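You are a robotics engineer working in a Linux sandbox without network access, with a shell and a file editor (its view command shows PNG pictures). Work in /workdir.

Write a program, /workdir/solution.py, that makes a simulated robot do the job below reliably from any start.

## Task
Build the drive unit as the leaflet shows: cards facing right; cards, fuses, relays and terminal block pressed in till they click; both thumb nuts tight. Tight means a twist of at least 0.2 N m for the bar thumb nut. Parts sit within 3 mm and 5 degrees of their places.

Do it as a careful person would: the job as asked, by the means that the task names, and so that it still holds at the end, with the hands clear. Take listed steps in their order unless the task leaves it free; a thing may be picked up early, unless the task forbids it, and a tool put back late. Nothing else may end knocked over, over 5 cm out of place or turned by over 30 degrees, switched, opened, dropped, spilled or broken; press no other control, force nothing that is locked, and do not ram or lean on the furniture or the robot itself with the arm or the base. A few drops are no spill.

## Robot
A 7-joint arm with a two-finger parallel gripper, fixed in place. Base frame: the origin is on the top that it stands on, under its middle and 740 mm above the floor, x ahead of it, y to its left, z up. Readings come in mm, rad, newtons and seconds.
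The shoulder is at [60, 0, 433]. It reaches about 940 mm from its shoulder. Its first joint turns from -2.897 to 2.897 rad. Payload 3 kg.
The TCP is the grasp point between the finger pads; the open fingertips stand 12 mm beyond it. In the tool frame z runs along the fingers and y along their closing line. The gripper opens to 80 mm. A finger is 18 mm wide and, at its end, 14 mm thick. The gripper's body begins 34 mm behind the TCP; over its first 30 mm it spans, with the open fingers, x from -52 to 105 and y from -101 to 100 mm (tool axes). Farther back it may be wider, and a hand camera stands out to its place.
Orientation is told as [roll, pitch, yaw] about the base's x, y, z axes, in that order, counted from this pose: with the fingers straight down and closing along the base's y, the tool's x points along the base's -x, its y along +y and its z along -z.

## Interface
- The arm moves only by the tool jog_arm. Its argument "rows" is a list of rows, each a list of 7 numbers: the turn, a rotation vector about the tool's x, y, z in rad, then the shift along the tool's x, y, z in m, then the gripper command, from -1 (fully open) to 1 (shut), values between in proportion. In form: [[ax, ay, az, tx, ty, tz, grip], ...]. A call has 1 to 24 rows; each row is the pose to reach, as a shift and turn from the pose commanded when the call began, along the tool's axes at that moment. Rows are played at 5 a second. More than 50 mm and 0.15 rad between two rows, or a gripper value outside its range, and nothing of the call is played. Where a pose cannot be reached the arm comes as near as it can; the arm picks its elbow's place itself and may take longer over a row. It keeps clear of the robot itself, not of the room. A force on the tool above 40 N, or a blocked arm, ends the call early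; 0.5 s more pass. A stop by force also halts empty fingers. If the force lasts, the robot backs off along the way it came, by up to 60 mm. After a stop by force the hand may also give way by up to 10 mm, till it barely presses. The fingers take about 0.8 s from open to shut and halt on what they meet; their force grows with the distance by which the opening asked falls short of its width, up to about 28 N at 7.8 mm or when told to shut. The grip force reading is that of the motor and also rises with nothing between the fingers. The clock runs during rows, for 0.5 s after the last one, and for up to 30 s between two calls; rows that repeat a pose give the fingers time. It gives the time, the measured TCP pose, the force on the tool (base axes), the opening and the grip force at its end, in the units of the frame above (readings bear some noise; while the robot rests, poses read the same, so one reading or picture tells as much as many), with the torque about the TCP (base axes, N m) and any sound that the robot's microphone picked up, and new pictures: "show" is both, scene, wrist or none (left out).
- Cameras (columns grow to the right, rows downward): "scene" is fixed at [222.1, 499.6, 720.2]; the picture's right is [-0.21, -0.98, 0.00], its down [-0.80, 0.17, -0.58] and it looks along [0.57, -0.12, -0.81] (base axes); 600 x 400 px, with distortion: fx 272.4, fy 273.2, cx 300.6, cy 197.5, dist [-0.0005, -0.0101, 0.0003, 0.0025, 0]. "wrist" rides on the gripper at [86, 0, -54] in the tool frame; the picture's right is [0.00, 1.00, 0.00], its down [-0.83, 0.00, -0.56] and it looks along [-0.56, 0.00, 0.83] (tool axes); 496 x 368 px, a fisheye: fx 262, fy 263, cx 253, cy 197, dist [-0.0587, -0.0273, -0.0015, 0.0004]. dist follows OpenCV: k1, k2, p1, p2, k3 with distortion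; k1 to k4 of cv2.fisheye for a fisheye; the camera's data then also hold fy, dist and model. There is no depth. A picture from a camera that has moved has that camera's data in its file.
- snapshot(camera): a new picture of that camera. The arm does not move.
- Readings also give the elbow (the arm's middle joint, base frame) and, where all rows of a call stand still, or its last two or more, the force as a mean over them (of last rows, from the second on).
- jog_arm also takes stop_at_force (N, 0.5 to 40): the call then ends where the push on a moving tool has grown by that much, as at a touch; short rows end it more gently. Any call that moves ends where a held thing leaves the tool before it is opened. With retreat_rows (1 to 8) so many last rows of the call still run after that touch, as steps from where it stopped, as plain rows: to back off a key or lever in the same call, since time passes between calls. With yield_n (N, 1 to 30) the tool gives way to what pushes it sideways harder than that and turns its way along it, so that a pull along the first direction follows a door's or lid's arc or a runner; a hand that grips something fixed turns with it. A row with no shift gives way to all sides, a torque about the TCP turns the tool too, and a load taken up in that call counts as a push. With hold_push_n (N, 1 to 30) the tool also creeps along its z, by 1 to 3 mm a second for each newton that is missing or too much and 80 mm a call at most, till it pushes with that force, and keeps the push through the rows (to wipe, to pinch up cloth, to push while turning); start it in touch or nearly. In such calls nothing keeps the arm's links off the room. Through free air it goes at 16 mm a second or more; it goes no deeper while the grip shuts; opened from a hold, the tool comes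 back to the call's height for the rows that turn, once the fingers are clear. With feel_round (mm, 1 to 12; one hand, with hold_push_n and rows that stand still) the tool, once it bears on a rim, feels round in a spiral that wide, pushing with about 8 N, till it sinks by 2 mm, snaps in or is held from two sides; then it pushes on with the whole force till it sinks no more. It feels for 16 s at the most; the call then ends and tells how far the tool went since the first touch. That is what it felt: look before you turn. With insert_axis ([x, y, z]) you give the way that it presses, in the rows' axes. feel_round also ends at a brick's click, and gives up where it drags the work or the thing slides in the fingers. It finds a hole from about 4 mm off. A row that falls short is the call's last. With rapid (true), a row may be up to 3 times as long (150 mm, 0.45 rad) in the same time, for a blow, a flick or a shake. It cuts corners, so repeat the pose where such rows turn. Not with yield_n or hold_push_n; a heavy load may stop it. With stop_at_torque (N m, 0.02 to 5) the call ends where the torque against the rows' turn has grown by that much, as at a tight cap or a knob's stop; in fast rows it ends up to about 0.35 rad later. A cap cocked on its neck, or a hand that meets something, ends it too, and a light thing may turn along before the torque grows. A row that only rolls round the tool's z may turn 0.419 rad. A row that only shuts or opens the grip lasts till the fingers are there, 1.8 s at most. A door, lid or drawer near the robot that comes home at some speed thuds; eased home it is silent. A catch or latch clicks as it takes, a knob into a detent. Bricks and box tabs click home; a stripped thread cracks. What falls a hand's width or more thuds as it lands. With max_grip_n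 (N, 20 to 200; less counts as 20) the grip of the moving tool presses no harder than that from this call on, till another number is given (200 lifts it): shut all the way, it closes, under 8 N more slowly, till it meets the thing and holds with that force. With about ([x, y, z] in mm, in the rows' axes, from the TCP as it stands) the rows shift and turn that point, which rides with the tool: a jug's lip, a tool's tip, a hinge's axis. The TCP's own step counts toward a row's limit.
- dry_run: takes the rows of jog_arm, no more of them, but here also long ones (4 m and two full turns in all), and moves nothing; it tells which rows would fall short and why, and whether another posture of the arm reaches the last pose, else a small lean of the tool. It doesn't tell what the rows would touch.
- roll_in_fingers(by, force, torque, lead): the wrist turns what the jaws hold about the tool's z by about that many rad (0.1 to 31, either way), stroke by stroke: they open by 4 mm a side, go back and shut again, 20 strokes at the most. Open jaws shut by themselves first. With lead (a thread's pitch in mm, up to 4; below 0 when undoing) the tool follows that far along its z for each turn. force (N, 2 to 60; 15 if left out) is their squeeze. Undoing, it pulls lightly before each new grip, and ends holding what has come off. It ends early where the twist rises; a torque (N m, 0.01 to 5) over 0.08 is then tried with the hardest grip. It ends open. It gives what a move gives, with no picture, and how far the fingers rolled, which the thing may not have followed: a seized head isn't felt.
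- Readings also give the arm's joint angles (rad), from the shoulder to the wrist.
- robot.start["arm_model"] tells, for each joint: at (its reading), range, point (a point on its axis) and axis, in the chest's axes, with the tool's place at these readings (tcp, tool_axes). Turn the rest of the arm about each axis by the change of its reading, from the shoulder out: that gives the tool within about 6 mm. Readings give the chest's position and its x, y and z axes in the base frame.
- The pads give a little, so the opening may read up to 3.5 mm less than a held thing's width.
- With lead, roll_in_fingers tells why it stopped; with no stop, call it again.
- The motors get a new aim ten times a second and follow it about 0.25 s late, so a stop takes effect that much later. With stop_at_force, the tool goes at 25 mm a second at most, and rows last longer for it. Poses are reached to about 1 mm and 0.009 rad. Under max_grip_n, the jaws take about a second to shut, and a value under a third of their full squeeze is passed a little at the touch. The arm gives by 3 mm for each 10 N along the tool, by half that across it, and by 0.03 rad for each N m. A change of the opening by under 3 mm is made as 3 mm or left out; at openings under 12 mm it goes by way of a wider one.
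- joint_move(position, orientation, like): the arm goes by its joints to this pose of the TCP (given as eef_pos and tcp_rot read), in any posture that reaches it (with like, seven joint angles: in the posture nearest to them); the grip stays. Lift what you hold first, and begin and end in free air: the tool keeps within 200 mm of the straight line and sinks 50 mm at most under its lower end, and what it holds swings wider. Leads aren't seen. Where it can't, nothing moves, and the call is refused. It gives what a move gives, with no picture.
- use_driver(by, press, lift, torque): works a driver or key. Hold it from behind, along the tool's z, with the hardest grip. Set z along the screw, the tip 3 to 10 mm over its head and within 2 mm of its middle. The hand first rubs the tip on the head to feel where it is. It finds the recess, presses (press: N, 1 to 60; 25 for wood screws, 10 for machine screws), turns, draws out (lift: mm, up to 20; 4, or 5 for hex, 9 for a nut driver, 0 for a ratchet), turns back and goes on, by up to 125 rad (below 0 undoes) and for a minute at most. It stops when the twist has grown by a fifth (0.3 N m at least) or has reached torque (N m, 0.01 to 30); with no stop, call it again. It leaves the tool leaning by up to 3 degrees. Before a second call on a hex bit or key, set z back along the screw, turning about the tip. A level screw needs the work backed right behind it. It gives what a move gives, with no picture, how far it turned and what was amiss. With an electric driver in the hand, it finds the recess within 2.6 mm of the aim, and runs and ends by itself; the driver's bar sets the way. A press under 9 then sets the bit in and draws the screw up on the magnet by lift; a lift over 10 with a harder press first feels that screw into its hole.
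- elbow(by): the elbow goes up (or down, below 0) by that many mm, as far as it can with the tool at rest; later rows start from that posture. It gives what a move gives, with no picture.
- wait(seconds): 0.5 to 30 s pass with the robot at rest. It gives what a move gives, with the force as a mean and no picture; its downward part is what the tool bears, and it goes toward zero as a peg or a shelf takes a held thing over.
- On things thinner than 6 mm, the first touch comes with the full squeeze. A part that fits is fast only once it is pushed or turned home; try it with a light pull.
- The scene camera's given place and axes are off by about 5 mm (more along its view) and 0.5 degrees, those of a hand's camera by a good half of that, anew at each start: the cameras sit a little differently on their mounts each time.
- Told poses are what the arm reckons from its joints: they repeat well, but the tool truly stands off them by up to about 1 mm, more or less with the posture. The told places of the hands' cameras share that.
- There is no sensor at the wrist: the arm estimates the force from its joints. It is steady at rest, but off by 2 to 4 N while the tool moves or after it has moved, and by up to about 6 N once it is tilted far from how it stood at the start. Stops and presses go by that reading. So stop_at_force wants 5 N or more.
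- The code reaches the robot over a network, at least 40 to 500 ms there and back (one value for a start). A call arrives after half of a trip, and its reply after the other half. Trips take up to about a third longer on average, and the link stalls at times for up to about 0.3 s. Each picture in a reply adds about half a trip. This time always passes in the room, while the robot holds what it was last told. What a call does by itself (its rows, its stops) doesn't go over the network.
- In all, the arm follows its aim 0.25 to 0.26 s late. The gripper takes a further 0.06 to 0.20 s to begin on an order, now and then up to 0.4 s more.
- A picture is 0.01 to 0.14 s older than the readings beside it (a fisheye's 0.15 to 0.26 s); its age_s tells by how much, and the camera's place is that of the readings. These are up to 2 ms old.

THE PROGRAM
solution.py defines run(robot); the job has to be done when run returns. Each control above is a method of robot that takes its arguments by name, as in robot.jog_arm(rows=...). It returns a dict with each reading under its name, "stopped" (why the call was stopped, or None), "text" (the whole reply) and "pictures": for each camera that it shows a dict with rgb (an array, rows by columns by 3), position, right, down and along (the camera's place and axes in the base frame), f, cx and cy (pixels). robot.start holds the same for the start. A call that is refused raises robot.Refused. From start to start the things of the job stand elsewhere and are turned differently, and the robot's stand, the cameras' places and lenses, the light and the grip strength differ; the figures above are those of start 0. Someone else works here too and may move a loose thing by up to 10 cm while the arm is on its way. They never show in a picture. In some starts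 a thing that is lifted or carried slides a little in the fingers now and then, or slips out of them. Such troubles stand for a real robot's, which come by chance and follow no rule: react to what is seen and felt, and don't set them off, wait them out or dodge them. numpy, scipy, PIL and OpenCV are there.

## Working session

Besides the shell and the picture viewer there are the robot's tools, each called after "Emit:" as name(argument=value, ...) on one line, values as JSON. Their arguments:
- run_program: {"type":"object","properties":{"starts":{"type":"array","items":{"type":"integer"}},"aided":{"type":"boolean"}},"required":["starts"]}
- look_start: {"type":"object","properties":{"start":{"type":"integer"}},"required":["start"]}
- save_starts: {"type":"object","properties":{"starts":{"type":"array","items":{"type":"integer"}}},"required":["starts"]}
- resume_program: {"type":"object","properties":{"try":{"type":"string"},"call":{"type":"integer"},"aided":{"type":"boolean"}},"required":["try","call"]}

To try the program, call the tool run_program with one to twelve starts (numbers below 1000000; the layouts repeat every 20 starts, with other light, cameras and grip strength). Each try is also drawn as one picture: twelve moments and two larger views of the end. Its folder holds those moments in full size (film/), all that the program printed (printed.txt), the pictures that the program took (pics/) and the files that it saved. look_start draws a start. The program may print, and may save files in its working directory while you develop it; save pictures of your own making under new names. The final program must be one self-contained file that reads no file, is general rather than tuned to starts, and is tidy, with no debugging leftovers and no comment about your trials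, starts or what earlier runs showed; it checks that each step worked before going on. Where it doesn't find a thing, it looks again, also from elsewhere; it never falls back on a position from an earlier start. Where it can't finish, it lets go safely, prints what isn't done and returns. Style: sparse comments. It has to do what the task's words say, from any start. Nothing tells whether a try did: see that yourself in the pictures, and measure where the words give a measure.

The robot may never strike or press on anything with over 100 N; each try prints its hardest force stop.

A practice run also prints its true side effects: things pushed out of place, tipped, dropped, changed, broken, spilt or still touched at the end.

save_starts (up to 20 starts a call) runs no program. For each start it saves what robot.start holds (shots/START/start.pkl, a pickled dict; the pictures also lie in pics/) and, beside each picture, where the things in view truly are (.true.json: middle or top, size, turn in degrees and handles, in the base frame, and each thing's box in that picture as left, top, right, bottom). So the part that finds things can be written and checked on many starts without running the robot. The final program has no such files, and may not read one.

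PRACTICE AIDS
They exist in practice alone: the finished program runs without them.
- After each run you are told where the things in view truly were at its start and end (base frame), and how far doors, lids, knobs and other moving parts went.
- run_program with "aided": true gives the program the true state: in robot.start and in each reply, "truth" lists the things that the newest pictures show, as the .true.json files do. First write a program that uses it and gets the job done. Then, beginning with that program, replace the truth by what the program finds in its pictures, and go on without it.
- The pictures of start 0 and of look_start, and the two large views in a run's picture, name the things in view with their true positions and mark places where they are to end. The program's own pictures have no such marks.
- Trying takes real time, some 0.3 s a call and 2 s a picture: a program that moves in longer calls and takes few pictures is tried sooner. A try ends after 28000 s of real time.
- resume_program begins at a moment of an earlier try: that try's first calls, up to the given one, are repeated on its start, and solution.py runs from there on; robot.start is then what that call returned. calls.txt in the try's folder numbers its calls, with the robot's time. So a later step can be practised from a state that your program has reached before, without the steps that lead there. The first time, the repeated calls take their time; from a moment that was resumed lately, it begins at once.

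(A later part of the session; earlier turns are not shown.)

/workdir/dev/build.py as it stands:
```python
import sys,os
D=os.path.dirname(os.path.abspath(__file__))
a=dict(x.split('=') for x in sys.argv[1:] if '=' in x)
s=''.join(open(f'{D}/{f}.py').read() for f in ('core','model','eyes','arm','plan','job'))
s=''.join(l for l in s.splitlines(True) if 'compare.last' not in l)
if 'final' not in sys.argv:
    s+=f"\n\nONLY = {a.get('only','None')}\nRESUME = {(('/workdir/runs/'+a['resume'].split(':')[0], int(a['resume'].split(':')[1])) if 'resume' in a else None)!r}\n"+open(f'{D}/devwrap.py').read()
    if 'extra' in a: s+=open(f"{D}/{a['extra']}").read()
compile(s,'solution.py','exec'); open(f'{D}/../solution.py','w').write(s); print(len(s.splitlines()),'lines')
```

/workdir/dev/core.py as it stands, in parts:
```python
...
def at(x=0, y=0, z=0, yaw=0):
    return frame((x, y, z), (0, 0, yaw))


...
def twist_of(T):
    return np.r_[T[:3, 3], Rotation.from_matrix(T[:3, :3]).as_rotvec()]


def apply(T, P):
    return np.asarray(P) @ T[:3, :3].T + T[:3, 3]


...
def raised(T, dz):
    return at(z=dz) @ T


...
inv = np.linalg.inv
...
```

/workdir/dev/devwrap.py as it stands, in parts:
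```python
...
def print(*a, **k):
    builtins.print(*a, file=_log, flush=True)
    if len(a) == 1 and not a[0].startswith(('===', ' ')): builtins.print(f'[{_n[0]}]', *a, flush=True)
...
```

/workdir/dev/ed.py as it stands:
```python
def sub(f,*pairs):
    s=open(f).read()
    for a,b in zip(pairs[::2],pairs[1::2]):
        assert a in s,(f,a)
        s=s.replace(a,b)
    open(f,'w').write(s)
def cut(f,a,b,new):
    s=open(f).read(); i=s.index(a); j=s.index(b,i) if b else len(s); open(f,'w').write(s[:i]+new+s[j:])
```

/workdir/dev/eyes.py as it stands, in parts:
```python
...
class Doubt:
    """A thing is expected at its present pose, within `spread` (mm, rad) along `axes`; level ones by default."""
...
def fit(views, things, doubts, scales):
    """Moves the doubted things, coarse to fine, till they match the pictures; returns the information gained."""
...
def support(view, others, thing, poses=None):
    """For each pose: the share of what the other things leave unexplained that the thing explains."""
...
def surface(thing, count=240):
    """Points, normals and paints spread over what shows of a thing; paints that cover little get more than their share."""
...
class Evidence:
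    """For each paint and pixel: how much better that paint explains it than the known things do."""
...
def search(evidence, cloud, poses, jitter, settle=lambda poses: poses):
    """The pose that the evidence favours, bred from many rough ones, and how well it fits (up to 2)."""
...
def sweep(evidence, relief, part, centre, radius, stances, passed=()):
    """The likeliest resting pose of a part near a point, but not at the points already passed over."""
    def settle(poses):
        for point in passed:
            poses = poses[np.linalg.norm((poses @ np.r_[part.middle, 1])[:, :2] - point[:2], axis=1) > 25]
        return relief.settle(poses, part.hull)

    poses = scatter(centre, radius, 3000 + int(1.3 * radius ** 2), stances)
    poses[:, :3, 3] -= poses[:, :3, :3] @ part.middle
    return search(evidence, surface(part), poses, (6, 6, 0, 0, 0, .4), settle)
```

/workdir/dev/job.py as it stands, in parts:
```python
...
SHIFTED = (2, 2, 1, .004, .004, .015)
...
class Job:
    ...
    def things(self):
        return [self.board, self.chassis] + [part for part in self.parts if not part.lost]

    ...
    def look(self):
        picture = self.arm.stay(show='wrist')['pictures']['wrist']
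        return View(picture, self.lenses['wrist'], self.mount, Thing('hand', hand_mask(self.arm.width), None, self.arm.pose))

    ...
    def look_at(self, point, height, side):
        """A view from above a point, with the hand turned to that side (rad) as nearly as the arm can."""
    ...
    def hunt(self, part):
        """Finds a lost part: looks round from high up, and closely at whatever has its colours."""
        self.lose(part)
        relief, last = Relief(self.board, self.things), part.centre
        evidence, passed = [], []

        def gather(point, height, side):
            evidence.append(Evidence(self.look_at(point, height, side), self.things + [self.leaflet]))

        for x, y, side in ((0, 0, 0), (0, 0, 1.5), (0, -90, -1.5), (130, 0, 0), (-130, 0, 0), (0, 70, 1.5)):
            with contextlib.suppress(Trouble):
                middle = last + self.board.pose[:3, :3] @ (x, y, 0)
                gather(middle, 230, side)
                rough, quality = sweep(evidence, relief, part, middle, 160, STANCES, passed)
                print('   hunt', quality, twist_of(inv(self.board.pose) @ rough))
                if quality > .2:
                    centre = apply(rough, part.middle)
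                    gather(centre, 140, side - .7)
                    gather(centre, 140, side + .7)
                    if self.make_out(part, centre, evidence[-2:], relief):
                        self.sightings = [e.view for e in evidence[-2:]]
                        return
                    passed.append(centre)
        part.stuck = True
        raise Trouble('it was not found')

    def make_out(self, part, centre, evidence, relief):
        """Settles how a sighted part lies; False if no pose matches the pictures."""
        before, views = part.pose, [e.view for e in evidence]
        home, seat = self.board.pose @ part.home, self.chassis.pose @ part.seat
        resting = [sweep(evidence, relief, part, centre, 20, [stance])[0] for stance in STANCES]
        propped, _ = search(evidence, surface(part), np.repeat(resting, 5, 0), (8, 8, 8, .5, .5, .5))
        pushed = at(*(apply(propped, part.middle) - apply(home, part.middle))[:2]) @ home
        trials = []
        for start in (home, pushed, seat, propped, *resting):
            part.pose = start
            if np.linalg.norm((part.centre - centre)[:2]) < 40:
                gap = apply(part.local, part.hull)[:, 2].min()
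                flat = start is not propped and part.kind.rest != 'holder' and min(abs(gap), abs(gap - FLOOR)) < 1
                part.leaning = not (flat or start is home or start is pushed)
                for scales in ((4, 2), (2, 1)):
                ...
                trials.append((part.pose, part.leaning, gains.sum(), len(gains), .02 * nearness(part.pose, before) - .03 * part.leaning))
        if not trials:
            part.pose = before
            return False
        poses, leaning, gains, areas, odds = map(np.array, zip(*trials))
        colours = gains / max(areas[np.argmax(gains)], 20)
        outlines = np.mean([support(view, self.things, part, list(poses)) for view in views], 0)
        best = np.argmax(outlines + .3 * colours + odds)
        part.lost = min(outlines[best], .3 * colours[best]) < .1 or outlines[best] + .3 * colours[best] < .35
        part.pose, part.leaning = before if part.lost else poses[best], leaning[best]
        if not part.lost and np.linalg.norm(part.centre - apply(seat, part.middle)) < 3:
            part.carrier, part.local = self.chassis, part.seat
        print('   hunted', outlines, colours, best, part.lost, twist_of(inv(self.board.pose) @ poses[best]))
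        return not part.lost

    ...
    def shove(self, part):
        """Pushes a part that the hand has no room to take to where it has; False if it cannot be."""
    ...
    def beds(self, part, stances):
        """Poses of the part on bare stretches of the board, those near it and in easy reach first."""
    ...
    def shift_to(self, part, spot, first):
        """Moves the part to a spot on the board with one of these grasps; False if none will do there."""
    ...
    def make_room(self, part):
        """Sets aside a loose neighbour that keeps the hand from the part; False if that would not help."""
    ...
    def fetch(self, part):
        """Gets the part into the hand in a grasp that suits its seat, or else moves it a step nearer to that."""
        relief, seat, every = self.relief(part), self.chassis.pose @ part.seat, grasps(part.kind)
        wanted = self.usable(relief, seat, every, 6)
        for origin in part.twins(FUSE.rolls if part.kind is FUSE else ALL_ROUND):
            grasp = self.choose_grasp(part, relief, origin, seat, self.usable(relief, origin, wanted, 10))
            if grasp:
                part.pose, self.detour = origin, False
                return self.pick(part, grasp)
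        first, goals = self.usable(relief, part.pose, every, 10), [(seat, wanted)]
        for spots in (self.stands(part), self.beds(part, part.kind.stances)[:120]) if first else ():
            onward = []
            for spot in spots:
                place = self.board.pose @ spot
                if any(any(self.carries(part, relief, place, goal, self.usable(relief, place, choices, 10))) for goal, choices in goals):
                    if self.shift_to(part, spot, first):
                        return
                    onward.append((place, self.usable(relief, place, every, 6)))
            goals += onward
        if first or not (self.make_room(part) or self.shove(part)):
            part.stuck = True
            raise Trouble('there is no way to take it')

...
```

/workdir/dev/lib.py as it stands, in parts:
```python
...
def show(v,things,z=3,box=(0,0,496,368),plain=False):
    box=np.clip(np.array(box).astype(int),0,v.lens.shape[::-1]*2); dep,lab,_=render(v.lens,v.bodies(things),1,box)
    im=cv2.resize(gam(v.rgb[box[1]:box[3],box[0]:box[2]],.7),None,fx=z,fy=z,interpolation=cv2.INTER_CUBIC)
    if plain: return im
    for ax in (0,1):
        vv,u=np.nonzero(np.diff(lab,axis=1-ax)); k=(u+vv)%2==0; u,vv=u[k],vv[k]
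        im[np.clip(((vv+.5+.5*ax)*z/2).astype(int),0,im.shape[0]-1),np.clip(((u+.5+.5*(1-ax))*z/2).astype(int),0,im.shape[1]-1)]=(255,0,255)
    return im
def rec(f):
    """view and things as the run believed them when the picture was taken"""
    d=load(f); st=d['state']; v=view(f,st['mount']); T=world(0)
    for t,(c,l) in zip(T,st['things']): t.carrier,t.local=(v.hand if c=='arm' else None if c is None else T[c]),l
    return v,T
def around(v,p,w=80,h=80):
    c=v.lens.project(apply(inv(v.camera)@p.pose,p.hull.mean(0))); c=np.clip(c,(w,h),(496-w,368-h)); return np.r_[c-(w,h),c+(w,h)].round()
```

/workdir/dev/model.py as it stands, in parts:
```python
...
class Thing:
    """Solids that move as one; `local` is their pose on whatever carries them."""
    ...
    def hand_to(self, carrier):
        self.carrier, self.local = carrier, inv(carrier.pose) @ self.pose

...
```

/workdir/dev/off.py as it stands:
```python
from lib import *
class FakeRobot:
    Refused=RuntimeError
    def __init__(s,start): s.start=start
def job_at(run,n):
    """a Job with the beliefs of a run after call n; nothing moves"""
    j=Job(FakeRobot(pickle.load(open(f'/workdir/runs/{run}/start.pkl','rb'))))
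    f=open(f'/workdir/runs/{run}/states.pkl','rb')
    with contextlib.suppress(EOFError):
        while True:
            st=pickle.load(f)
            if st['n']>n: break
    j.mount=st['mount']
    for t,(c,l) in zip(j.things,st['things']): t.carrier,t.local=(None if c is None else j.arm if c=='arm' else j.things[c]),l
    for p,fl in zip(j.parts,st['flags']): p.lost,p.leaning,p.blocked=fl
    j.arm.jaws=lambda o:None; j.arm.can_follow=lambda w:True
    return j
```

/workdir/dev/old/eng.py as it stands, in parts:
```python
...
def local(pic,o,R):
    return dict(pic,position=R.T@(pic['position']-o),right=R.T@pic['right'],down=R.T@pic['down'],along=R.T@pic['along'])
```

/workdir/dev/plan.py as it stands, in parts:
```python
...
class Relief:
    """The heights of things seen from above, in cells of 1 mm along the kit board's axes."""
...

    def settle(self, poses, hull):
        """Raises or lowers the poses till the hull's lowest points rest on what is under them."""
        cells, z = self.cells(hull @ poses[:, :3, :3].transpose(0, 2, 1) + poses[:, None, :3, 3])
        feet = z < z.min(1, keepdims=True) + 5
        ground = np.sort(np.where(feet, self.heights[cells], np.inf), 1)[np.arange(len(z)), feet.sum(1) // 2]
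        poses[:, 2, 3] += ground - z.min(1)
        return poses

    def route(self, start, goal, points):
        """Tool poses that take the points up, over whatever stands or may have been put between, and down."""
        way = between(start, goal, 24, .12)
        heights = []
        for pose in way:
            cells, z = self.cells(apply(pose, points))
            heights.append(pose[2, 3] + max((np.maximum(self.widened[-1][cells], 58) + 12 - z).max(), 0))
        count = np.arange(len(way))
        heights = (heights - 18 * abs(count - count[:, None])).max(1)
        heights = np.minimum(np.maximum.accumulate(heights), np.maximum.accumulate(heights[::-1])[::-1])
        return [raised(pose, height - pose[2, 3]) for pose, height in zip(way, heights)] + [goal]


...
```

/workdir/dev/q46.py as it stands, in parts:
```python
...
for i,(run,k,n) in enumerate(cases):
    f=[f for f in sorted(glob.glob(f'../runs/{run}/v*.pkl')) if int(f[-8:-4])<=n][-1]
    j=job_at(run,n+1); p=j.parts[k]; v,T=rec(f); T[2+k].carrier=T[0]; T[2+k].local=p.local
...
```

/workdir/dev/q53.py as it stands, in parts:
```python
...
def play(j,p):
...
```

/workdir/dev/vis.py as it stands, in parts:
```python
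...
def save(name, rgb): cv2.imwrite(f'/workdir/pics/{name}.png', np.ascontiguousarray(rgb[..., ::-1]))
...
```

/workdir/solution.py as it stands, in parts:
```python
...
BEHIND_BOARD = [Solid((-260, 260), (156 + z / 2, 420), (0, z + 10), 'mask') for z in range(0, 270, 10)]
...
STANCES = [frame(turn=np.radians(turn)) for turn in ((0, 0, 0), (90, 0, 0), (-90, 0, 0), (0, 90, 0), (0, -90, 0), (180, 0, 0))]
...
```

View /workdir/pics/q60.png

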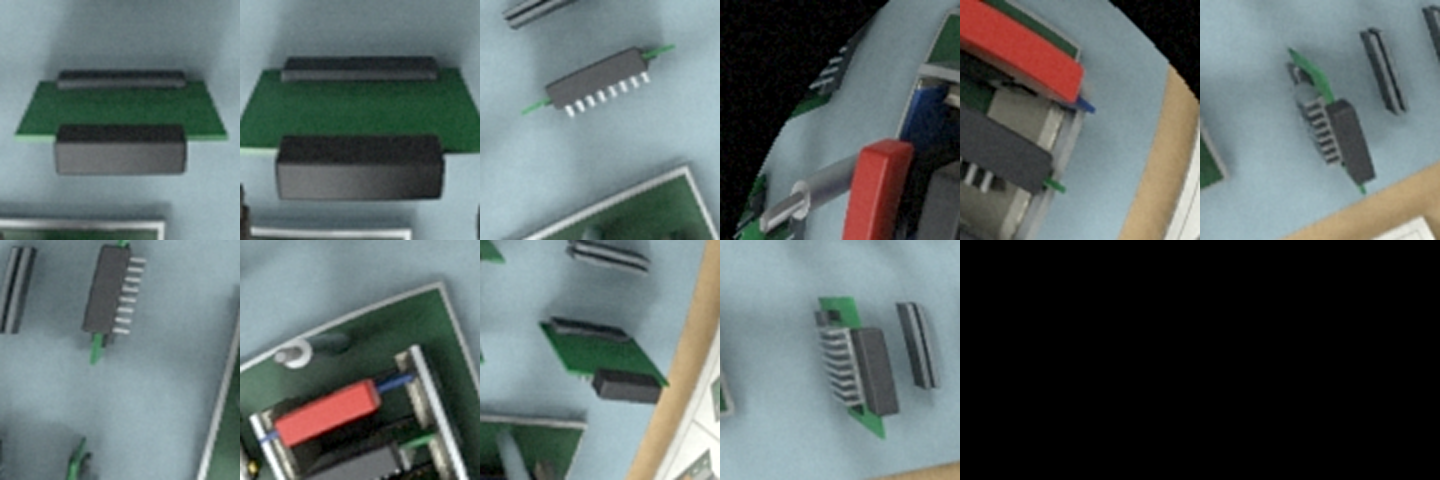

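```bash
cd /workdir/dev; export OMP_NUM_THREADS=1 OPENBLAS_NUM_THREADS=1; cat b9.py | head -40; python3 b9.py > /tmp/b9_before.txt 2>&1 & sleep 5; cat > e70.py <<'E'
from ed import *
cut('plan.py','    def settle(self, poses, hull):','    def route(','''    def settle(self, poses, hull):
        """Moves the poses up or down till the hull stands on its lowest points or, if nearer, lies across things."""
        cells, z = self.cells(hull @ poses[:, :3, :3].transpose(0, 2, 1) + poses[:, None, :3, 3])
        feet = z < z.min(1, keepdims=True) + 5
        ground = np.sort(np.where(feet, self.heights[cells], np.inf), 1)[np.arange(len(z)), feet.sum(1) // 2]
        standing, across = ground - z.min(1), (self.heights[cells] - z).max(1)
        poses[:, 2, 3] += np.where(abs(across) < abs(standing), across, standing)
        return poses

''')
sub('eyes.py','''    poses[:, :3, 3] -= poses[:, :3, :3] @ part.middle
''','''    poses[:, :3, 3] -= poses[:, :3, :3] @ part.middle
    poses[:, 2, 3] = np.resize((-200, -200, 300), len(poses))
''')
sub('job.py','''                print('   hunt', quality, twist_of(inv(self.board.pose) @ rough))
                if quality > .2:
                    centre = apply(rough, part.middle)
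''','''                print('   hunt', quality, twist_of(inv(self.board.pose) @ rough))
                home = self.board.pose @ part.home
                if quality > .2 or support(evidence[-1].view, self.things, part, [home])[0] > .4:
                    centre = apply(rough if quality > .2 else home, part.middle)
''','''        part.lost = min(outlines[best], .3 * colours[best]) < .1 or outlines[best] + .3 * colours[best] < .35
''','''        outline, colour = outlines[best], .3 * colours[best]
        part.lost = outline < .55 and (min(outline, colour) < .1 or outline + colour < .35)
''','''        if first or not (self.make_room(part) or self.shove(part)):
''','''        if first and (abs(apply(inv(self.chassis.pose), part.centre)[:2]) < (150, 80)).all():
            if any(self.shift_to(part, spot, first) for spot in self.beds(part, part.kind.stances)[:40]):
                return
        if first or not (self.make_room(part) or self.shove(part)):
''')
E
python3 e70.py; wait; tail -3 /tmp/b9_before.txt | cut -c1-200
```

```text
"""make_out benchmark: stores all trials"""
from off import *
import sys,io
from multiprocessing import Pool
C=pickle.load(open('cases2.pkl','rb'))
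def one(i):
    fs,k,c,tr,lost=C[i]; run=fs[1].split('/')[-2]; n=int(fs[1][-8:-4]); j=job_at(run,n); p=j.parts[k]
    ev=[]
    for f in fs:
        v,T=rec(f); O=T[:2]+[t for m,t in enumerate(T[2:]) if m not in lost]
        fit([v],O,[Doubt(T[0],SHIFTED),Doubt(T[1],SHIFTED)],(2,)); ev.append(Evidence(v,O+[Thing('l',BEHIND_BOARD,T[0],at())]))
    j.board.local,j.chassis.local=T[0].local,T[1].local; p.lost=True; p.hand_to(j.board); t=time.time()
    buf=io.StringIO()
    with contextlib.redirect_stdout(buf): ok=j.make_out(p,c,ev,Relief(j.board,j.things))
    tilt=np.degrees(np.arccos(p.pose[2,2]))
    return f"{i} {run[4:]} {p.name[:5]} {ok} c {p.centre.round(1)} tilt {tilt:.0f} az {np.degrees(np.arctan2(*p.local[1::-1,2])):.0f} true {tr and (tr['centre'],tr['tilt'])} {time.time()-t:.0f}s"+(buf.getvalue().replace('\n',' ')[9:-45] if V else '')
V='v' in sys.argv; I=[int(x) for x in sys.argv[1:] if x!='v'] or range(len(C))
with Pool(2) as P:
    for l in P.imap(one,I): print(l)
Still running in the background as job /tmp/bash_jobs.1000/fdb36b0740f1 (pid 12766).
```

```bash
cd /workdir/dev; export OMP_NUM_THREADS=1 OPENBLAS_NUM_THREADS=1; wc -l /tmp/b9_before.txt; tail -2 /tmp/b9_before.txt | cut -c1-200; cat > q61.py <<'E'
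"""replay a hunt on its recorded views: run part first_call last_call"""
from off import *
import sys,glob
run,k,a,b=sys.argv[1],*map(int,sys.argv[2:5]); run=os.path.basename(glob.glob(f'../runs/{run.replace("_","_start")}')[0])
fs=[f for f in sorted(glob.glob(f'../runs/{run}/v*.pkl')) if a<=int(f[-8:-4])<=b]
j=job_at(run,a); p=j.parts[k]; p.lost=True; p.hand_to(j.board); last=p.centre; ev=[]; relief=Relief(j.board,j.things)
for f in fs:
    v,T=rec(f); O=T[:2]+[t for m,t in enumerate(T[2:]) if not j.parts[m].lost]
    fit([v],O,[Doubt(T[0],SHIFTED),Doubt(T[1],SHIFTED)],(2,)); ev.append(Evidence(v,O+[Thing('l',BEHIND_BOARD,T[0],at())]))
j.board.local,j.chassis.local=T[0].local,T[1].local
rough,q=sweep(ev[:1],relief,p,last,160,STANCES); print(len(fs),q,twist_of(inv(j.board.pose)@rough))
print(j.make_out(p,apply(rough,p.middle),ev[-2:],relief),p.leaning,p.centre,p.local[:3,2],p.local[:3,0])
save('q61',np.hstack([show(e.view,j.things,2,around(e.view,p,110,110)) for e in ev]))
pickle.dump((run,k,b,p.local),open('/tmp/q61.pkl','wb'))
if 'plan' in sys.argv:
    from q53 import play
    print(*play(j,p),sep=' | ')
E
python3 q61.py 033_43 7 353 362 plan | tr -s ' '
```

```text
132 /tmp/b9_before.txt
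130 start74 thumb True c [ 766.3 -222.5   15.6] tilt 0 az -25 true ([765.0, -223.0, 16.0], 0) 8s
131 start74 thumb True c [ 743.3 -165.7   15. ] tilt 0 az -8 true ([742.0, -167.0, 16.0], 0) 7s
3 1.1739471 [-92.39 8.72 25.49 -0.01 1.57 0.02]
 hunted [-0.03 0.07 0.06 0.06 0.04 0.03 -0.03 -0.07] [ 0.02 0.4 0.84 0.73 0.24 -0.09 -0.54 -0.67] 2 True [-87.13 17.39 30.96 0.01 0.15 0.25]
False True [400.77 163.46 111.82] [-0. 0. 1.] [1. 0. 0.]
pick proce [-0. 0. 5.] [ 0.5 0. 75. ] w40 | OK
```

View /workdir/pics/q61.png

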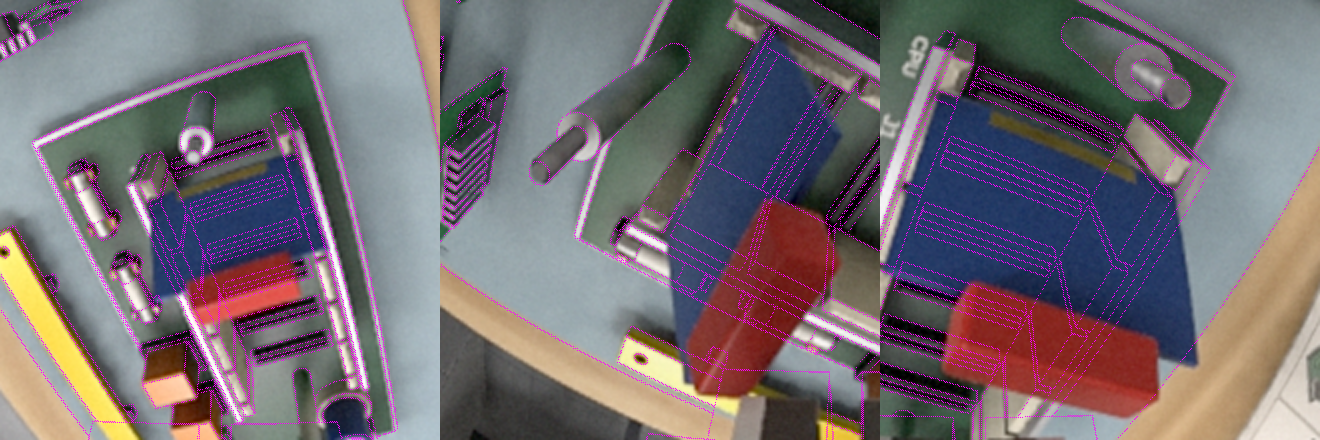

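```bash
cd /workdir/dev; export OMP_NUM_THREADS=1 OPENBLAS_NUM_THREADS=1; cat > e71.py <<'E'
from ed import *
sub('job.py','''        propped, _ = search(evidence, surface(part), np.repeat(resting, 5, 0), (8, 8, 8, .5, .5, .5))
''','''        fallen = [raised(before, -drop) for drop in range(0, 100, 15)]
        propped, _ = search(evidence, surface(part), np.repeat(resting + fallen, 5, 0), (8, 8, 8, .5, .5, .5))
''')
E
python3 e71.py; python3 q61.py 033_43 7 353 362 plan | tr -s ' '; (python3 b9.py > /tmp/b9_after.txt 2>&1 &) 
```

```text
3 1.1739471 [-92.39 8.72 25.49 -0.01 1.57 0.02]
 hunted [ 0.05 0.4 0.06 0.05 0.05 0.02 -0.02 -0.05] [-0.21 1.54 0.41 0.36 0.12 -0.04 -0.26 -0.33] 1 False [-105.62 17.24 59.34 -0.01 0.37 0. ]
True True [409.99 172.79 92.08] [0.37 0.01 0.93] [ 0.93 0. -0.37]
pick proce [-0. 0. 0.] [-0. 0. 75.] w40 | OK
```

View /workdir/pics/q61.png

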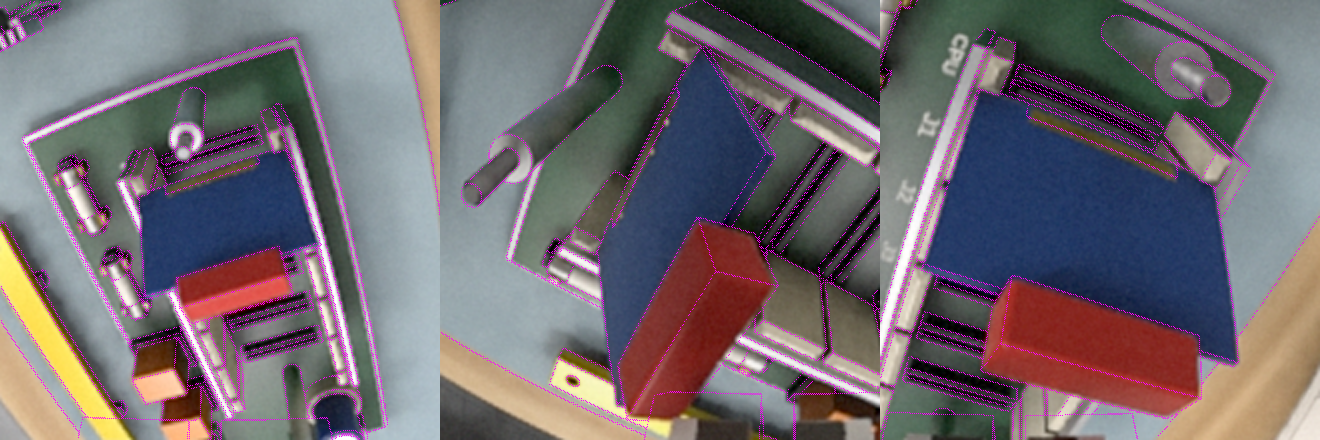

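```bash
cd /workdir/dev; python3 build.py resume=033_start44:676 only=[10]; sed -n 675,678p ../runs/033_start44/calls.txt | cut -c1-100; grep -E "^67[5-7] " ../runs/033_start44/log.txt | cut -c1-90
```

```text
1820 lines
675 1455.5 s jog_arm
676 1456.6 s jog_arm
677 1474.2 s jog_arm
678 1476.4 s jog_arm
675 1456s look_at.go 14 tcp [-115.2   77.5  139.4] F [-1.2 -1.8 -0.1] w 8.1 q [ 0.1  0.3  
676 1457s look.look 1 tcp [-115.3   77.6  139.4] F [-1.2 -1.8 -0.1] w 8.1 
677 1474s install.recover 1 tcp [-115.6   77.6  140.2] F [-1.1 -1.8 -0.2] w 8.1 
```

Emit:
resume_program(try="033_start44", call=676, aided=true)

```text
start 44: the program ran to its end; ended at 1986 s after 212 calls; force stops 0; side effects: none; picture: runs/034_start44/film.png
truly, at the start (base frame, mm): smoothing capacitor middle [571.0, 434.0, 32.0], turned 45.0 degrees; cooling fan middle [624.0, 487.0, 33.0], turned 45.0 degrees; card clamp bar middle [576.0, 139.0, 20.0], turned 45.0 degrees; cartridge fuse middle [705.0, 292.0, 21.0], turned 45.0 degrees; cartridge fuse middle [751.0, 338.0, 21.0], turned 45.0 degrees; brake relay middle [659.0, 331.0, 26.0], turned 45.0 degrees; brake relay middle [701.0, 373.0, 26.0], turned 45.0 degrees; terminal block middle [627.0, 391.0, 20.0], turned 45.0 degrees; processor card middle [225.0, 45.0, 44.0], turned 45.0 degrees; axis driver card middle [264.0, 84.0, 44.0], turned 45.0 degrees; axis driver card middle [301.0, 121.0, 44.0], turned 45.0 degrees; axis driver card middle [308.0, -34.0, 44.0], turned 45.0 degrees; axis driver card middle [345.0, 3.0, 44.0], turned 45.0 degrees; axis driver card middle [382.0, 40.0, 44.0], turned 45.0 degrees; bar thumb nut middle [744.0, 416.0, 16.0], turned 45.0 degrees; bar thumb nut middle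 [698.0, 462.0, 16.0], turned 45.0 degrees
truly, at the end (base frame, mm): smoothing capacitor middle [526.0, 319.0, 43.0], turned -113.0 degrees; cooling fan middle [559.0, 339.0, 44.0], turned -135.0 degrees; card clamp bar middle [576.0, 139.0, 20.0], turned 45.0 degrees; cartridge fuse middle [454.0, 113.0, 28.0], turned 45.0 degrees; cartridge fuse middle [497.0, 155.0, 28.0], turned 45.0 degrees; brake relay middle [536.0, 195.0, 37.0], turned 46.0 degrees; brake relay middle [568.0, 226.0, 37.0], turned 45.0 degrees; terminal block middle [606.0, 264.0, 31.0], turned 45.0 degrees; processor card middle [401.0, 165.0, 55.0], turned 45.0 degrees; axis driver card middle [423.0, 186.0, 55.0], turned 45.0 degrees; axis driver card middle [461.0, 224.0, 55.0], turned 45.0 degrees; axis driver card middle [442.0, 205.0, 55.0], turned 45.0 degrees; axis driver card middle [346.0, 3.0, 44.0], turned 45.0 degrees; axis driver card middle [382.0, 40.0, 44.0], turned 45.0 degrees; bar thumb nut middle [744.0, 416.0, 16.0], turned 45.0 degrees; bar thumb nut middle [698.0, 462.0, 16.0], turned 45.0 degrees
[680] axis card: the hand touched something
solution.py:1632: UserWarning: Gimbal lock detected. Setting third angle to zero since it is not possible to uniquely determine all angles.
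  if self.shift_to(part, spot, first):
[814] axis card: a pose was out of reach
[817] axis card: a pose was out of reach
[820] axis card: a pose was out of reach
[823] axis card: a pose was out of reach
[826] axis card: a pose was out of reach
[849] FAILED 10
[888] The drive unit is built.
[888] END real 609s cpu 171s
```

```bash
cd /workdir; cat > dev/show.sh <<'E'
show () { awk -v a=$2 -v b=$3 '/^[0-9]+ /{n=$1} n>=a&&n<=b' runs/${1/_/_start}/log.txt | grep -vE "grasp None|dry every|dry .*every row|look.look|look_at.go|truth|colour|fit kit board" | sed -E 's/kit board \[[^]]*\]//; s/ [0-9.]+s$//; s/array//g' | tr -s ' ' | cut -c1-${4:-150}; }
E
source dev/show.sh; show 034_44 676 818 170 | grep -vE "^ *fit|^ *like|hunt " | awk '!/\.lower|settle/ || NR%3==0' | head -90
```

```text
678 1486s fetch.shove 1 tcp [-115.8 77.9 140.2] F [-1.2 -1.8 -0.2] w 79.7 
679 1488s shove.go 9 tcp [-170.9 57.1 65.7] F [-1.6 -0.6 0. ] w 79.7 q [-0. 0.5 0.3 2.8 -0.4 -0.1 -0.2] 
680 1491s fetch.shove 4 tcp [-171.5 57.3 31. ] F [-0.7 0.1 0.7] w 79.7 stopped in row 4: the force on the tool changed by as much as was asked; the commanded pose now lie
axis card: the hand touched something
681 1492s install.recover 1 tcp [-171.5 57.3 31. ] F [-0.6 0.1 0.5] w 79.7 
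682 1495s install.recover 5 tcp [-171.3 57.7 81.1] F [-1.5 -0.1 -2.4] w 79.7 
 hunted [0.09 0.51 0.08 0.15 0.17 0.52 0.56 0.15] [-0.07 1.81 0.16 0.48 0.65 1.81 1.07 0.52] 5 False [-197.18 66.82 15.1 0.16 1.37 -0.19]
693 1548s shove.go 8 tcp [-172.1 57. 69.3] F [-0.7 0.4 1.1] w 79.7 q [-1.8 -0.6 2.5 2.7 1.6 0.6 -1.6] 
694 1550s fetch.shove 4 tcp [-171.1 57.2 34.3] F [-0.5 0.2 1.1] w 79.7 
695 1552s fetch.shove 4 tcp [-171.8 95.7 34.2] F [-1. -2.7 -0.1] w 79.7 
696 1553s fetch.shove 1 tcp [-171.8 93.8 34. ] F [-1.3 -1.3 -1.4] w 79.7 
697 1555s shove.recover 1 tcp [-172. 92.9 33.9] F [-0.9 -1.3 -1. ] w 79.7 
698 1558s shove.recover 6 tcp [-172.3 93.3 84. ] F [-0.7 -0.6 -1.7] w 79.7 
 hunted [0.06 0.55 0.22 0.18 0.18 0.55 0.56 0.09] [ 0.03 1.76 0.45 0.29 0.42 1.76 1.03 -0.03] 5 False [-189.36 104.44 16.89 0.29 1.41 -0.28]
 grasp (([ 80., -90., 0.]), ([-15.1, 5.2, 64.8]), 14)
709 1606s shift_to.pick 1 tcp [-111.7 114.8 140.7] F [-1.2 -1.3 -1.8] w 24.5 
710 1609s pick.go 10 tcp [-130. 87. 98.2] F [ 0.8 -0.5 -0.7] w 24.5 q [-1.4 -0.7 2.5 2.6 1.8 0.2 -2.6] 
712 1622s shift_to.pick 4 tcp [-130.4 86.5 60.9] F [-0.2 -1.2 0. ] w 24.5 
714 1631s shift_to.pick 3 tcp [-131. 87.6 40.5] F [ 0.4 -2.7 1.6] w 24.5 
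715 1633s shift_to.pick 1 tcp [-131. 87.5 40.5] F [-0.1 -2.6 1.4] w 13.0 
716 1635s shift_to.pick 3 seat [-165.8 87.6 16.5 276.5 1414.7 -307.1] F [-0.7 -1.3 -2. ] w 13.0 
717 1639s align.go 16 seat [ -126.2 -112.3 54.9 1205.7 1220.8 -1210.2] F [ 0.9 -0.9 -0.8] w 13.0 q [-1.9 -1. 2.2 2.3 1.2 0.8 -1.5] 
718 1641s set_down.align 4 seat [ -127. -112. 19.4 1208.4 1216.7 -1215.3] F [ 0.1 -0.7 -0.6] w 13.0 
720 1646s set_down.align 1 seat [ -126.6 -112.6 8.7 1206.2 1211.3 -1208.8] F [ 1.2 -0.6 -1.4] w 13.0 
722 1650s set_down.align 1 seat [ -126.9 -112.6 9.1 1210.3 1215.1 -1199.4] F [ 1.2 -0.6 -1.4] w 13.0 
723 1651s set_down.align 1 seat [ -126.6 -112.6 8.8 1213. 1215.5 -1208.3] F [ 1. 0.3 -1. ] w 13.0 
724 1652s set_down.lower 1 seat [ -126. -112.3 5.8 1213. 1215.5 -1208.3] F [-0.3 -0.3 0.2] w 13.0 
727 1656s set_down.lower 1 seat [ -127. -112.2 -0.4 1213. 1215.5 -1208.3] F [-0.1 -0.2 -0. ] w 13.0 
730 1659s set_down.lower 1 seat [ -126.4 -112.5 -2.4 1207.9 1219.4 -1214.1] F [-0.7 0.2 10.4] w 13.0 
732 1662s set_down.let_go 1 seat [ -126.5 -112.6 -2.4 1208.6 1215.7 -1214.8] F [ 0.8 -1.4 2.3] w 19.8 
733 1664s set_down.let_go 3 tcp [-147. -157.5 56.9] F [-0.4 -1.4 -3.4] w 19.8 
 grasp (([ -0., 0., -36.]), ([-3.2, 0. , 73.9]), 40)
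735 1671s shift_to.pick 1 tcp [-146.9 -157.6 56.7] F [-0.4 -1.5 -3.3] w 49.9 
736 1677s pick.go 24 tcp [-150.3 -168.9 82.8] F [-2.5 1.2 -0.8] w 49.9 q [-2.5 -1.2 2.3 1.8 1.1 1.8 -0.1] 
738 1684s shift_to.pick 4 tcp [-152.3 -166.2 48.6] F [-0.9 1.2 -0.4] w 49.9 
740 1690s shift_to.pick 1 tcp [-152.6 -164.9 49. ] F [-1.4 0.4 -0. ] w 49.9 
741 1691s shift_to.pick 1 tcp [-152.7 -165. 49.1] F [-1.7 0.9 -0.1] w 49.9 
742 1692s shift_to.pick 1 tcp [-152.9 -164.7 47.8] F [-1.7 1.3 -0.5] w 49.9 
743 1694s shift_to.pick 3 tcp [-153.5 -165.1 27. ] F [-1.6 1.5 1.1] w 49.9 
744 1695s shift_to.pick 1 tcp [-153.3 -164.9 27. ] F [-1.5 1.5 1.2] w 49.9 
745 1696s shift_to.pick 1 tcp [-152.5 -165.3 25.8] F [-0.9 1.9 0.9] w 49.9 
746 1698s shift_to.pick 1 tcp [-152.4 -165.3 25.7] F [-1. 2. 1.] w 39.1 
747 1700s shift_to.pick 3 seat [ -127.2 -108.5 18.3 1185.1 1092. -1211.5] F [-1.1 0.8 -3.7] w 39.1 
748 1706s align.go 24 seat [-227.9 -75.9 79.4 338. 723.3 692. ] F [-0.5 -0.1 -2.5] w 39.1 q [-2. -0.6 2.1 2.5 0.8 1.1 -1.9] 
749 1712s align.go 24 seat [-230.5 18.4 54. -51.7 175.4 2881.2] F [ 0.4 0.3 -1.9] w 39.1 q [-1.7 -0.2 2.3 2.8 0.1 0.7 -3.2] 
750 1713s align.go 4 seat [-238.9 41.1 51.7 -2.8 9.8 3139.7] F [ 0.1 -2.3 -1.1] w 39.1 q [-1.7 -0.2 2.3 2.9 0. 0.8 -3.4] 
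751 1716s set_down.align 4 seat [ -238.9 40.9 16.6 -0.4 -9.8 -3136.4] F [ 0.3 -1.3 -0.4] w 39.1 
753 1722s set_down.align 1 seat [-239. 40.3 5.2 -0.5 8.3 3137.8] F [ 0.6 0.6 -0.6] w 39.1 
755 1729s set_down.lower 1 seat [-238.8 40. 3.1 -18.6 14.6 3137.2] F [-0.1 -0.3 -1.5] w 39.1 
758 1732s set_down.lower 1 seat [-239.6 40.9 -4.7 -1.3 11. 3140.3] F [-1.8 -0.6 -0.8] w 39.1 
761 1736s set_down.lower 1 seat [ -239.4 40.4 -10.4 -0.4 -11. -3140.9] F [-3.7 -0.8 0.2] w 39.1 
764 1740s set_down.lower 1 seat [-237.9 40.4 -13.1 0.3 21.9 3140.9] F [-2.7 0.8 15. ] w 39.1 
766 1742s set_down.let_go 1 seat [-237.7 39.9 -12.9 -7.5 14.6 3141.2] F [-0.3 -1.6 -1. ] w 46.2 
767 1744s set_down.let_go 3 tcp [-257.9 60. 106.7] F [-0.5 -0.5 -3. ] w 46.2 
 grasp (([180., 0., 36.]), ([-3.2, 0. , 73.9]), 40)
769 1754s shift_to.pick 1 tcp [-258.1 59.9 106.4] F [-0.5 -0.7 -3.1] w 50.2 
770 1760s pick.go 24 tcp [-258.8 59.5 140.8] F [-0.2 -0.9 -1.6] w 50.2 q [-1.2 -0.6 2. 2.8 0.7 0.9 -1.2] 
771 1762s pick.go 5 tcp [-260.2 60.1 140.5] F [-0.5 -2.1 -1.7] w 50.2 q [-1.1 -0.7 2. 2.8 0.8 1. -0.8] 
773 1767s shift_to.pick 4 tcp [-263.5 58.9 102.4] F [ 0.8 -0.9 0.3] w 50.2 
775 1772s shift_to.pick 3 tcp [-262.9 58. 81. ] F [-0.3 -0.1 1. ] w 50.2 
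776 1773s shift_to.pick 1 tcp [-263.5 58.7 81. ] F [ 0. -1.3 0.3] w 50.2 
777 1775s shift_to.pick 1 tcp [-263.3 58.5 80.9] F [ 0.7 -0.1 -0.1] w 39.4 
778 1777s shift_to.pick 3 seat [ -238.7 39.4 7. 82.5 -29.4 -3140.1] F [-0.2 -2.5 -3.8] w 39.4 
779 1779s align.go 6 seat [-186.1 41. 52.4 -2.4 7.3 3139.8] F [-0.7 0.3 -1.8] w 39.4 q [-1.2 -0.8 2. 2.7 0.7 1. -0.8] 
780 1782s set_down.align 4 seat [-187.6 40.3 16.1 -0.9 21.4 3141.1] F [-0. -1.4 -0.8] w 39.4 
782 1787s set_down.align 1 seat [-187.2 40.3 5.2 -0.9 4.2 3140.4] F [-0.7 -1.3 -1.4] w 39.4 
784 1791s set_down.align 1 seat [-186.4 40.2 5.4 -8.4 -2.5 3136.2] F [-0.2 -0.8 -2. ] w 39.4 
785 1793s set_down.align 1 seat [-186.1 40.4 5.1 -8.3 11.6 3135.6] F [-0.4 -1.5 -2.2] w 39.4 
786 1794s set_down.align 1 seat [-186.1 40.4 5.2 -8.3 11.5 3137.6] F [-0.3 -1.4 -2.2] w 39.4 
787 1795s set_down.align 1 seat [-186.1 40.4 5.1 -8.3 11.5 3137.6] F [-0.3 -1.6 -2.2] w 39.4 
788 1796s set_down.align 1 seat [ -186.1 40.5 5. 8.2 -11.5 -3137.5] F [-0. -1.3 -2.3] w 39.4 
790 1800s set_down.align 1 seat [ -186.7 40.7 4.8 -5. -10.1 -3138.4] F [-0.2 -2. -2. ] w 39.4 
793 1804s set_down.lower 1 seat [-186.6 40.4 -0.7 -9.3 7.7 3138.6] F [ 2.3 0.6 -0.6] w 39.4 
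796 1807s set_down.lower 1 seat [-186.9 41.1 -7.9 1.8 7.6 3140.5] F [ 3. -1.8 0.1] w 39.4 
799 1811s set_down.lower 1 seat [-186.6 40.3 -12.5 -2.9 19.1 3140.8] F [1.9 2.4 8.3] w 39.4 
801 1813s set_down.let_go 1 seat [-188.3 40. -11.9 9.7 16.4 3140.6] F [ 1.9 -1.8 -1. ] w 46.2 
802 1815s set_down.let_go 3 tcp [-208.8 59.5 106. ] F [ 0.1 -1.8 -2.8] w 46.2 
803 dry would fall short: row 8 (row 8: joint 3, 7 at its end (1 is at the shoulder); short by 3.0 mm and 0.122 rad; another posture of the arm reaches the last pose)
 grasp (([180., 0., 15.]), ([-1.4, 0. , 74.8]), 40)
805 1819s fetch.pick 1 tcp [-208.8 59.4 105.8] F [ 0.1 -1.8 -2.8] w 50.2 
806 1821s pick.go 6 tcp [-209.5 59.7 141.8] F [-0.5 -1.4 -2.1] w 50.2 q [-1.1 -0.6 1.9 2.9 1. 0.6 -1. ] 
808 1826s fetch.pick 4 tcp [-213. 56.6 104.5] F [ 0. -1.4 -0.1] w 50.2 
810 1832s fetch.pick 3 tcp [-214.2 57.5 84. ] F [-0.4 -1. -1.1] w 50.2 
811 1834s fetch.pick 1 tcp [-214.2 57.6 84.1] F [-0.5 -0.9 -0.6] w 39.1 
812 1836s fetch.pick 3 seat [ -188.4 39.6 10.8 76.5 2.9 -3137.3] F [-0.4 -1.3 -2. ] w 39.1 
813 1842s align.go 24 seat [ -57.8 25.9 95.6 176.7 129. -900.9] F [-1.5 -1.2 -1.3] w 39.1 q [-1.8 -0.2 2.4 2.7 0.8 0.2 -3.1] 
814 1844s align.go 10 seat [ -26.8 12.7 96.7 87.8 72.8 -385.7] F [-1.4 -0.6 -1.5] w 39.1 q [-2.2 -0.2 2.9 2.7 0.8 0.1 -3.6] out of reach, approached as far as the arm can
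axis card: a pose was out of reach
815 1845s install.recover 1 seat [ -27. 12.9 96.5 87.8 72.8 -385.7] F [-1.4 -0.6 -1.6] w 39.1 
816 1846s install.recover 1 seat [ -27. 12.9 96.5 87.8 72.8 -385.7] F [-1.4 -0.5 -1.6] w 39.1 
```

```bash
cd /workdir/dev; wc -l core.py model.py eyes.py arm.py plan.py job.py; diff /tmp/b9_before.txt /tmp/b9_after.txt | head -40
```

```text
  320 core.py
  170 model.py
  275 eyes.py
  170 arm.py
  154 plan.py
  633 job.py
 1722 total
1,18c1,18
< 0 start60 fuse False c [665.1 266.8  75.6] tilt 0 az -94 true None 8s
< 1 start60 fuse False c [666.1 266.1  74.5] tilt 0 az -94 true None 7s
< 2 start60 fuse False c [666.3 266.2  75. ] tilt 0 az -94 true None 8s
< 3 start60 fuse False c [666.6 266.2  74.6] tilt 0 az -94 true None 8s
< 4 start60 fuse False c [666.4 266.7  74.8] tilt 0 az -94 true None 6s
< 5 start60 fuse True c [433.  130.6  36.1] tilt 90 az 70 true None 6s
< 6 start60 fuse False c [435.6 127.7  34.8] tilt 81 az 72 true None 5s
< 7 start60 fuse False c [435.6 127.8  34.6] tilt 80 az 72 true None 7s
< 8 start60 fuse False c [434.9 126.8  35.3] tilt 81 az 72 true None 6s
< 9 start60 relay True c [639.3 310.9  25.9] tilt 0 az 57 true ([639.0, 309.0, 26.0], 0) 6s
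< 10 start60 termi True c [627.8 393.6  20.1] tilt 0 az -54 true ([627.0, 392.0, 20.0], 0) 5s
< 11 start60 capac True c [562.2 405.2  22.2] tilt 90 az 23 true ([561.0, 402.0, 23.0], 90) 5s
< 12 start60 axis  True c [320.5 -14.9  46.8] tilt 38 az -1 true ([345.0, 3.0, 44.0], 3) 12s
< 13 start60 axis  False c [456.3 187.  146.4] tilt 1 az -5 true None 6s
< 14 start60 axis  False c [453.5 186.6 147.7] tilt 2 az -5 true None 6s
< 15 start60 axis  False c [455.1 185.  145.7] tilt 1 az -5 true None 8s
< 16 start60 fuse False c [435.8 129.1  35.1] tilt 82 az 72 true None 7s
< 17 start60 fuse False c [435.  127.1  33.6] tilt 81 az 72 true None 7s
---
> 0 start60 fuse False c [665.1 266.8  75.6] tilt 0 az -94 true None 10s
> 1 start60 fuse False c [666.1 266.1  74.5] tilt 0 az -94 true None 10s
> 2 start60 fuse False c [666.3 266.2  75. ] tilt 0 az -94 true None 9s
> 3 start60 fuse False c [666.6 266.2  74.6] tilt 0 az -94 true None 9s
> 4 start60 fuse False c [666.4 266.7  74.8] tilt 0 az -94 true None 7s
> 5 start60 fuse True c [433.  130.3  36.5] tilt 91 az 74 true None 8s
> 6 start60 fuse False c [435.6 127.7  34.8] tilt 81 az 72 true None 6s
> 7 start60 fuse False c [435.6 127.8  34.6] tilt 80 az 72 true None 9s
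> 8 start60 fuse False c [434.9 126.8  35.3] tilt 81 az 72 true None 8s
> 9 start60 relay True c [639.3 310.9  25.9] tilt 0 az 39 true ([639.0, 309.0, 26.0], 0) 9s
> 10 start60 termi True c [627.8 393.6  20.1] tilt 0 az -54 true ([627.0, 392.0, 20.0], 0) 8s
> 11 start60 capac True c [562.2 405.2  22.2] tilt 90 az 23 true ([561.0, 402.0, 23.0], 90) 9s
> 12 start60 axis  True c [320.5 -14.9  46.8] tilt 38 az -1 true ([345.0, 3.0, 44.0], 3) 21s
> 13 start60 axis  False c [456.3 187.  146.4] tilt 1 az -5 true None 11s
> 14 start60 axis  False c [453.5 186.6 147.7] tilt 2 az -5 true None 7s
> 15 start60 axis  False c [455.1 185.  145.7] tilt 1 az -5 true None 9s
> 16 start60 fuse False c [435.8 129.1  35.1] tilt 82 az 72 true None 6s
> 17 start60 fuse False c [435.  127.1  33.6] tilt 81 az 72 true None 8s
20,113c20,113
< 19 start60 fuse False c [436.  127.6  34.5] tilt 81 az 72 true None 9s
```

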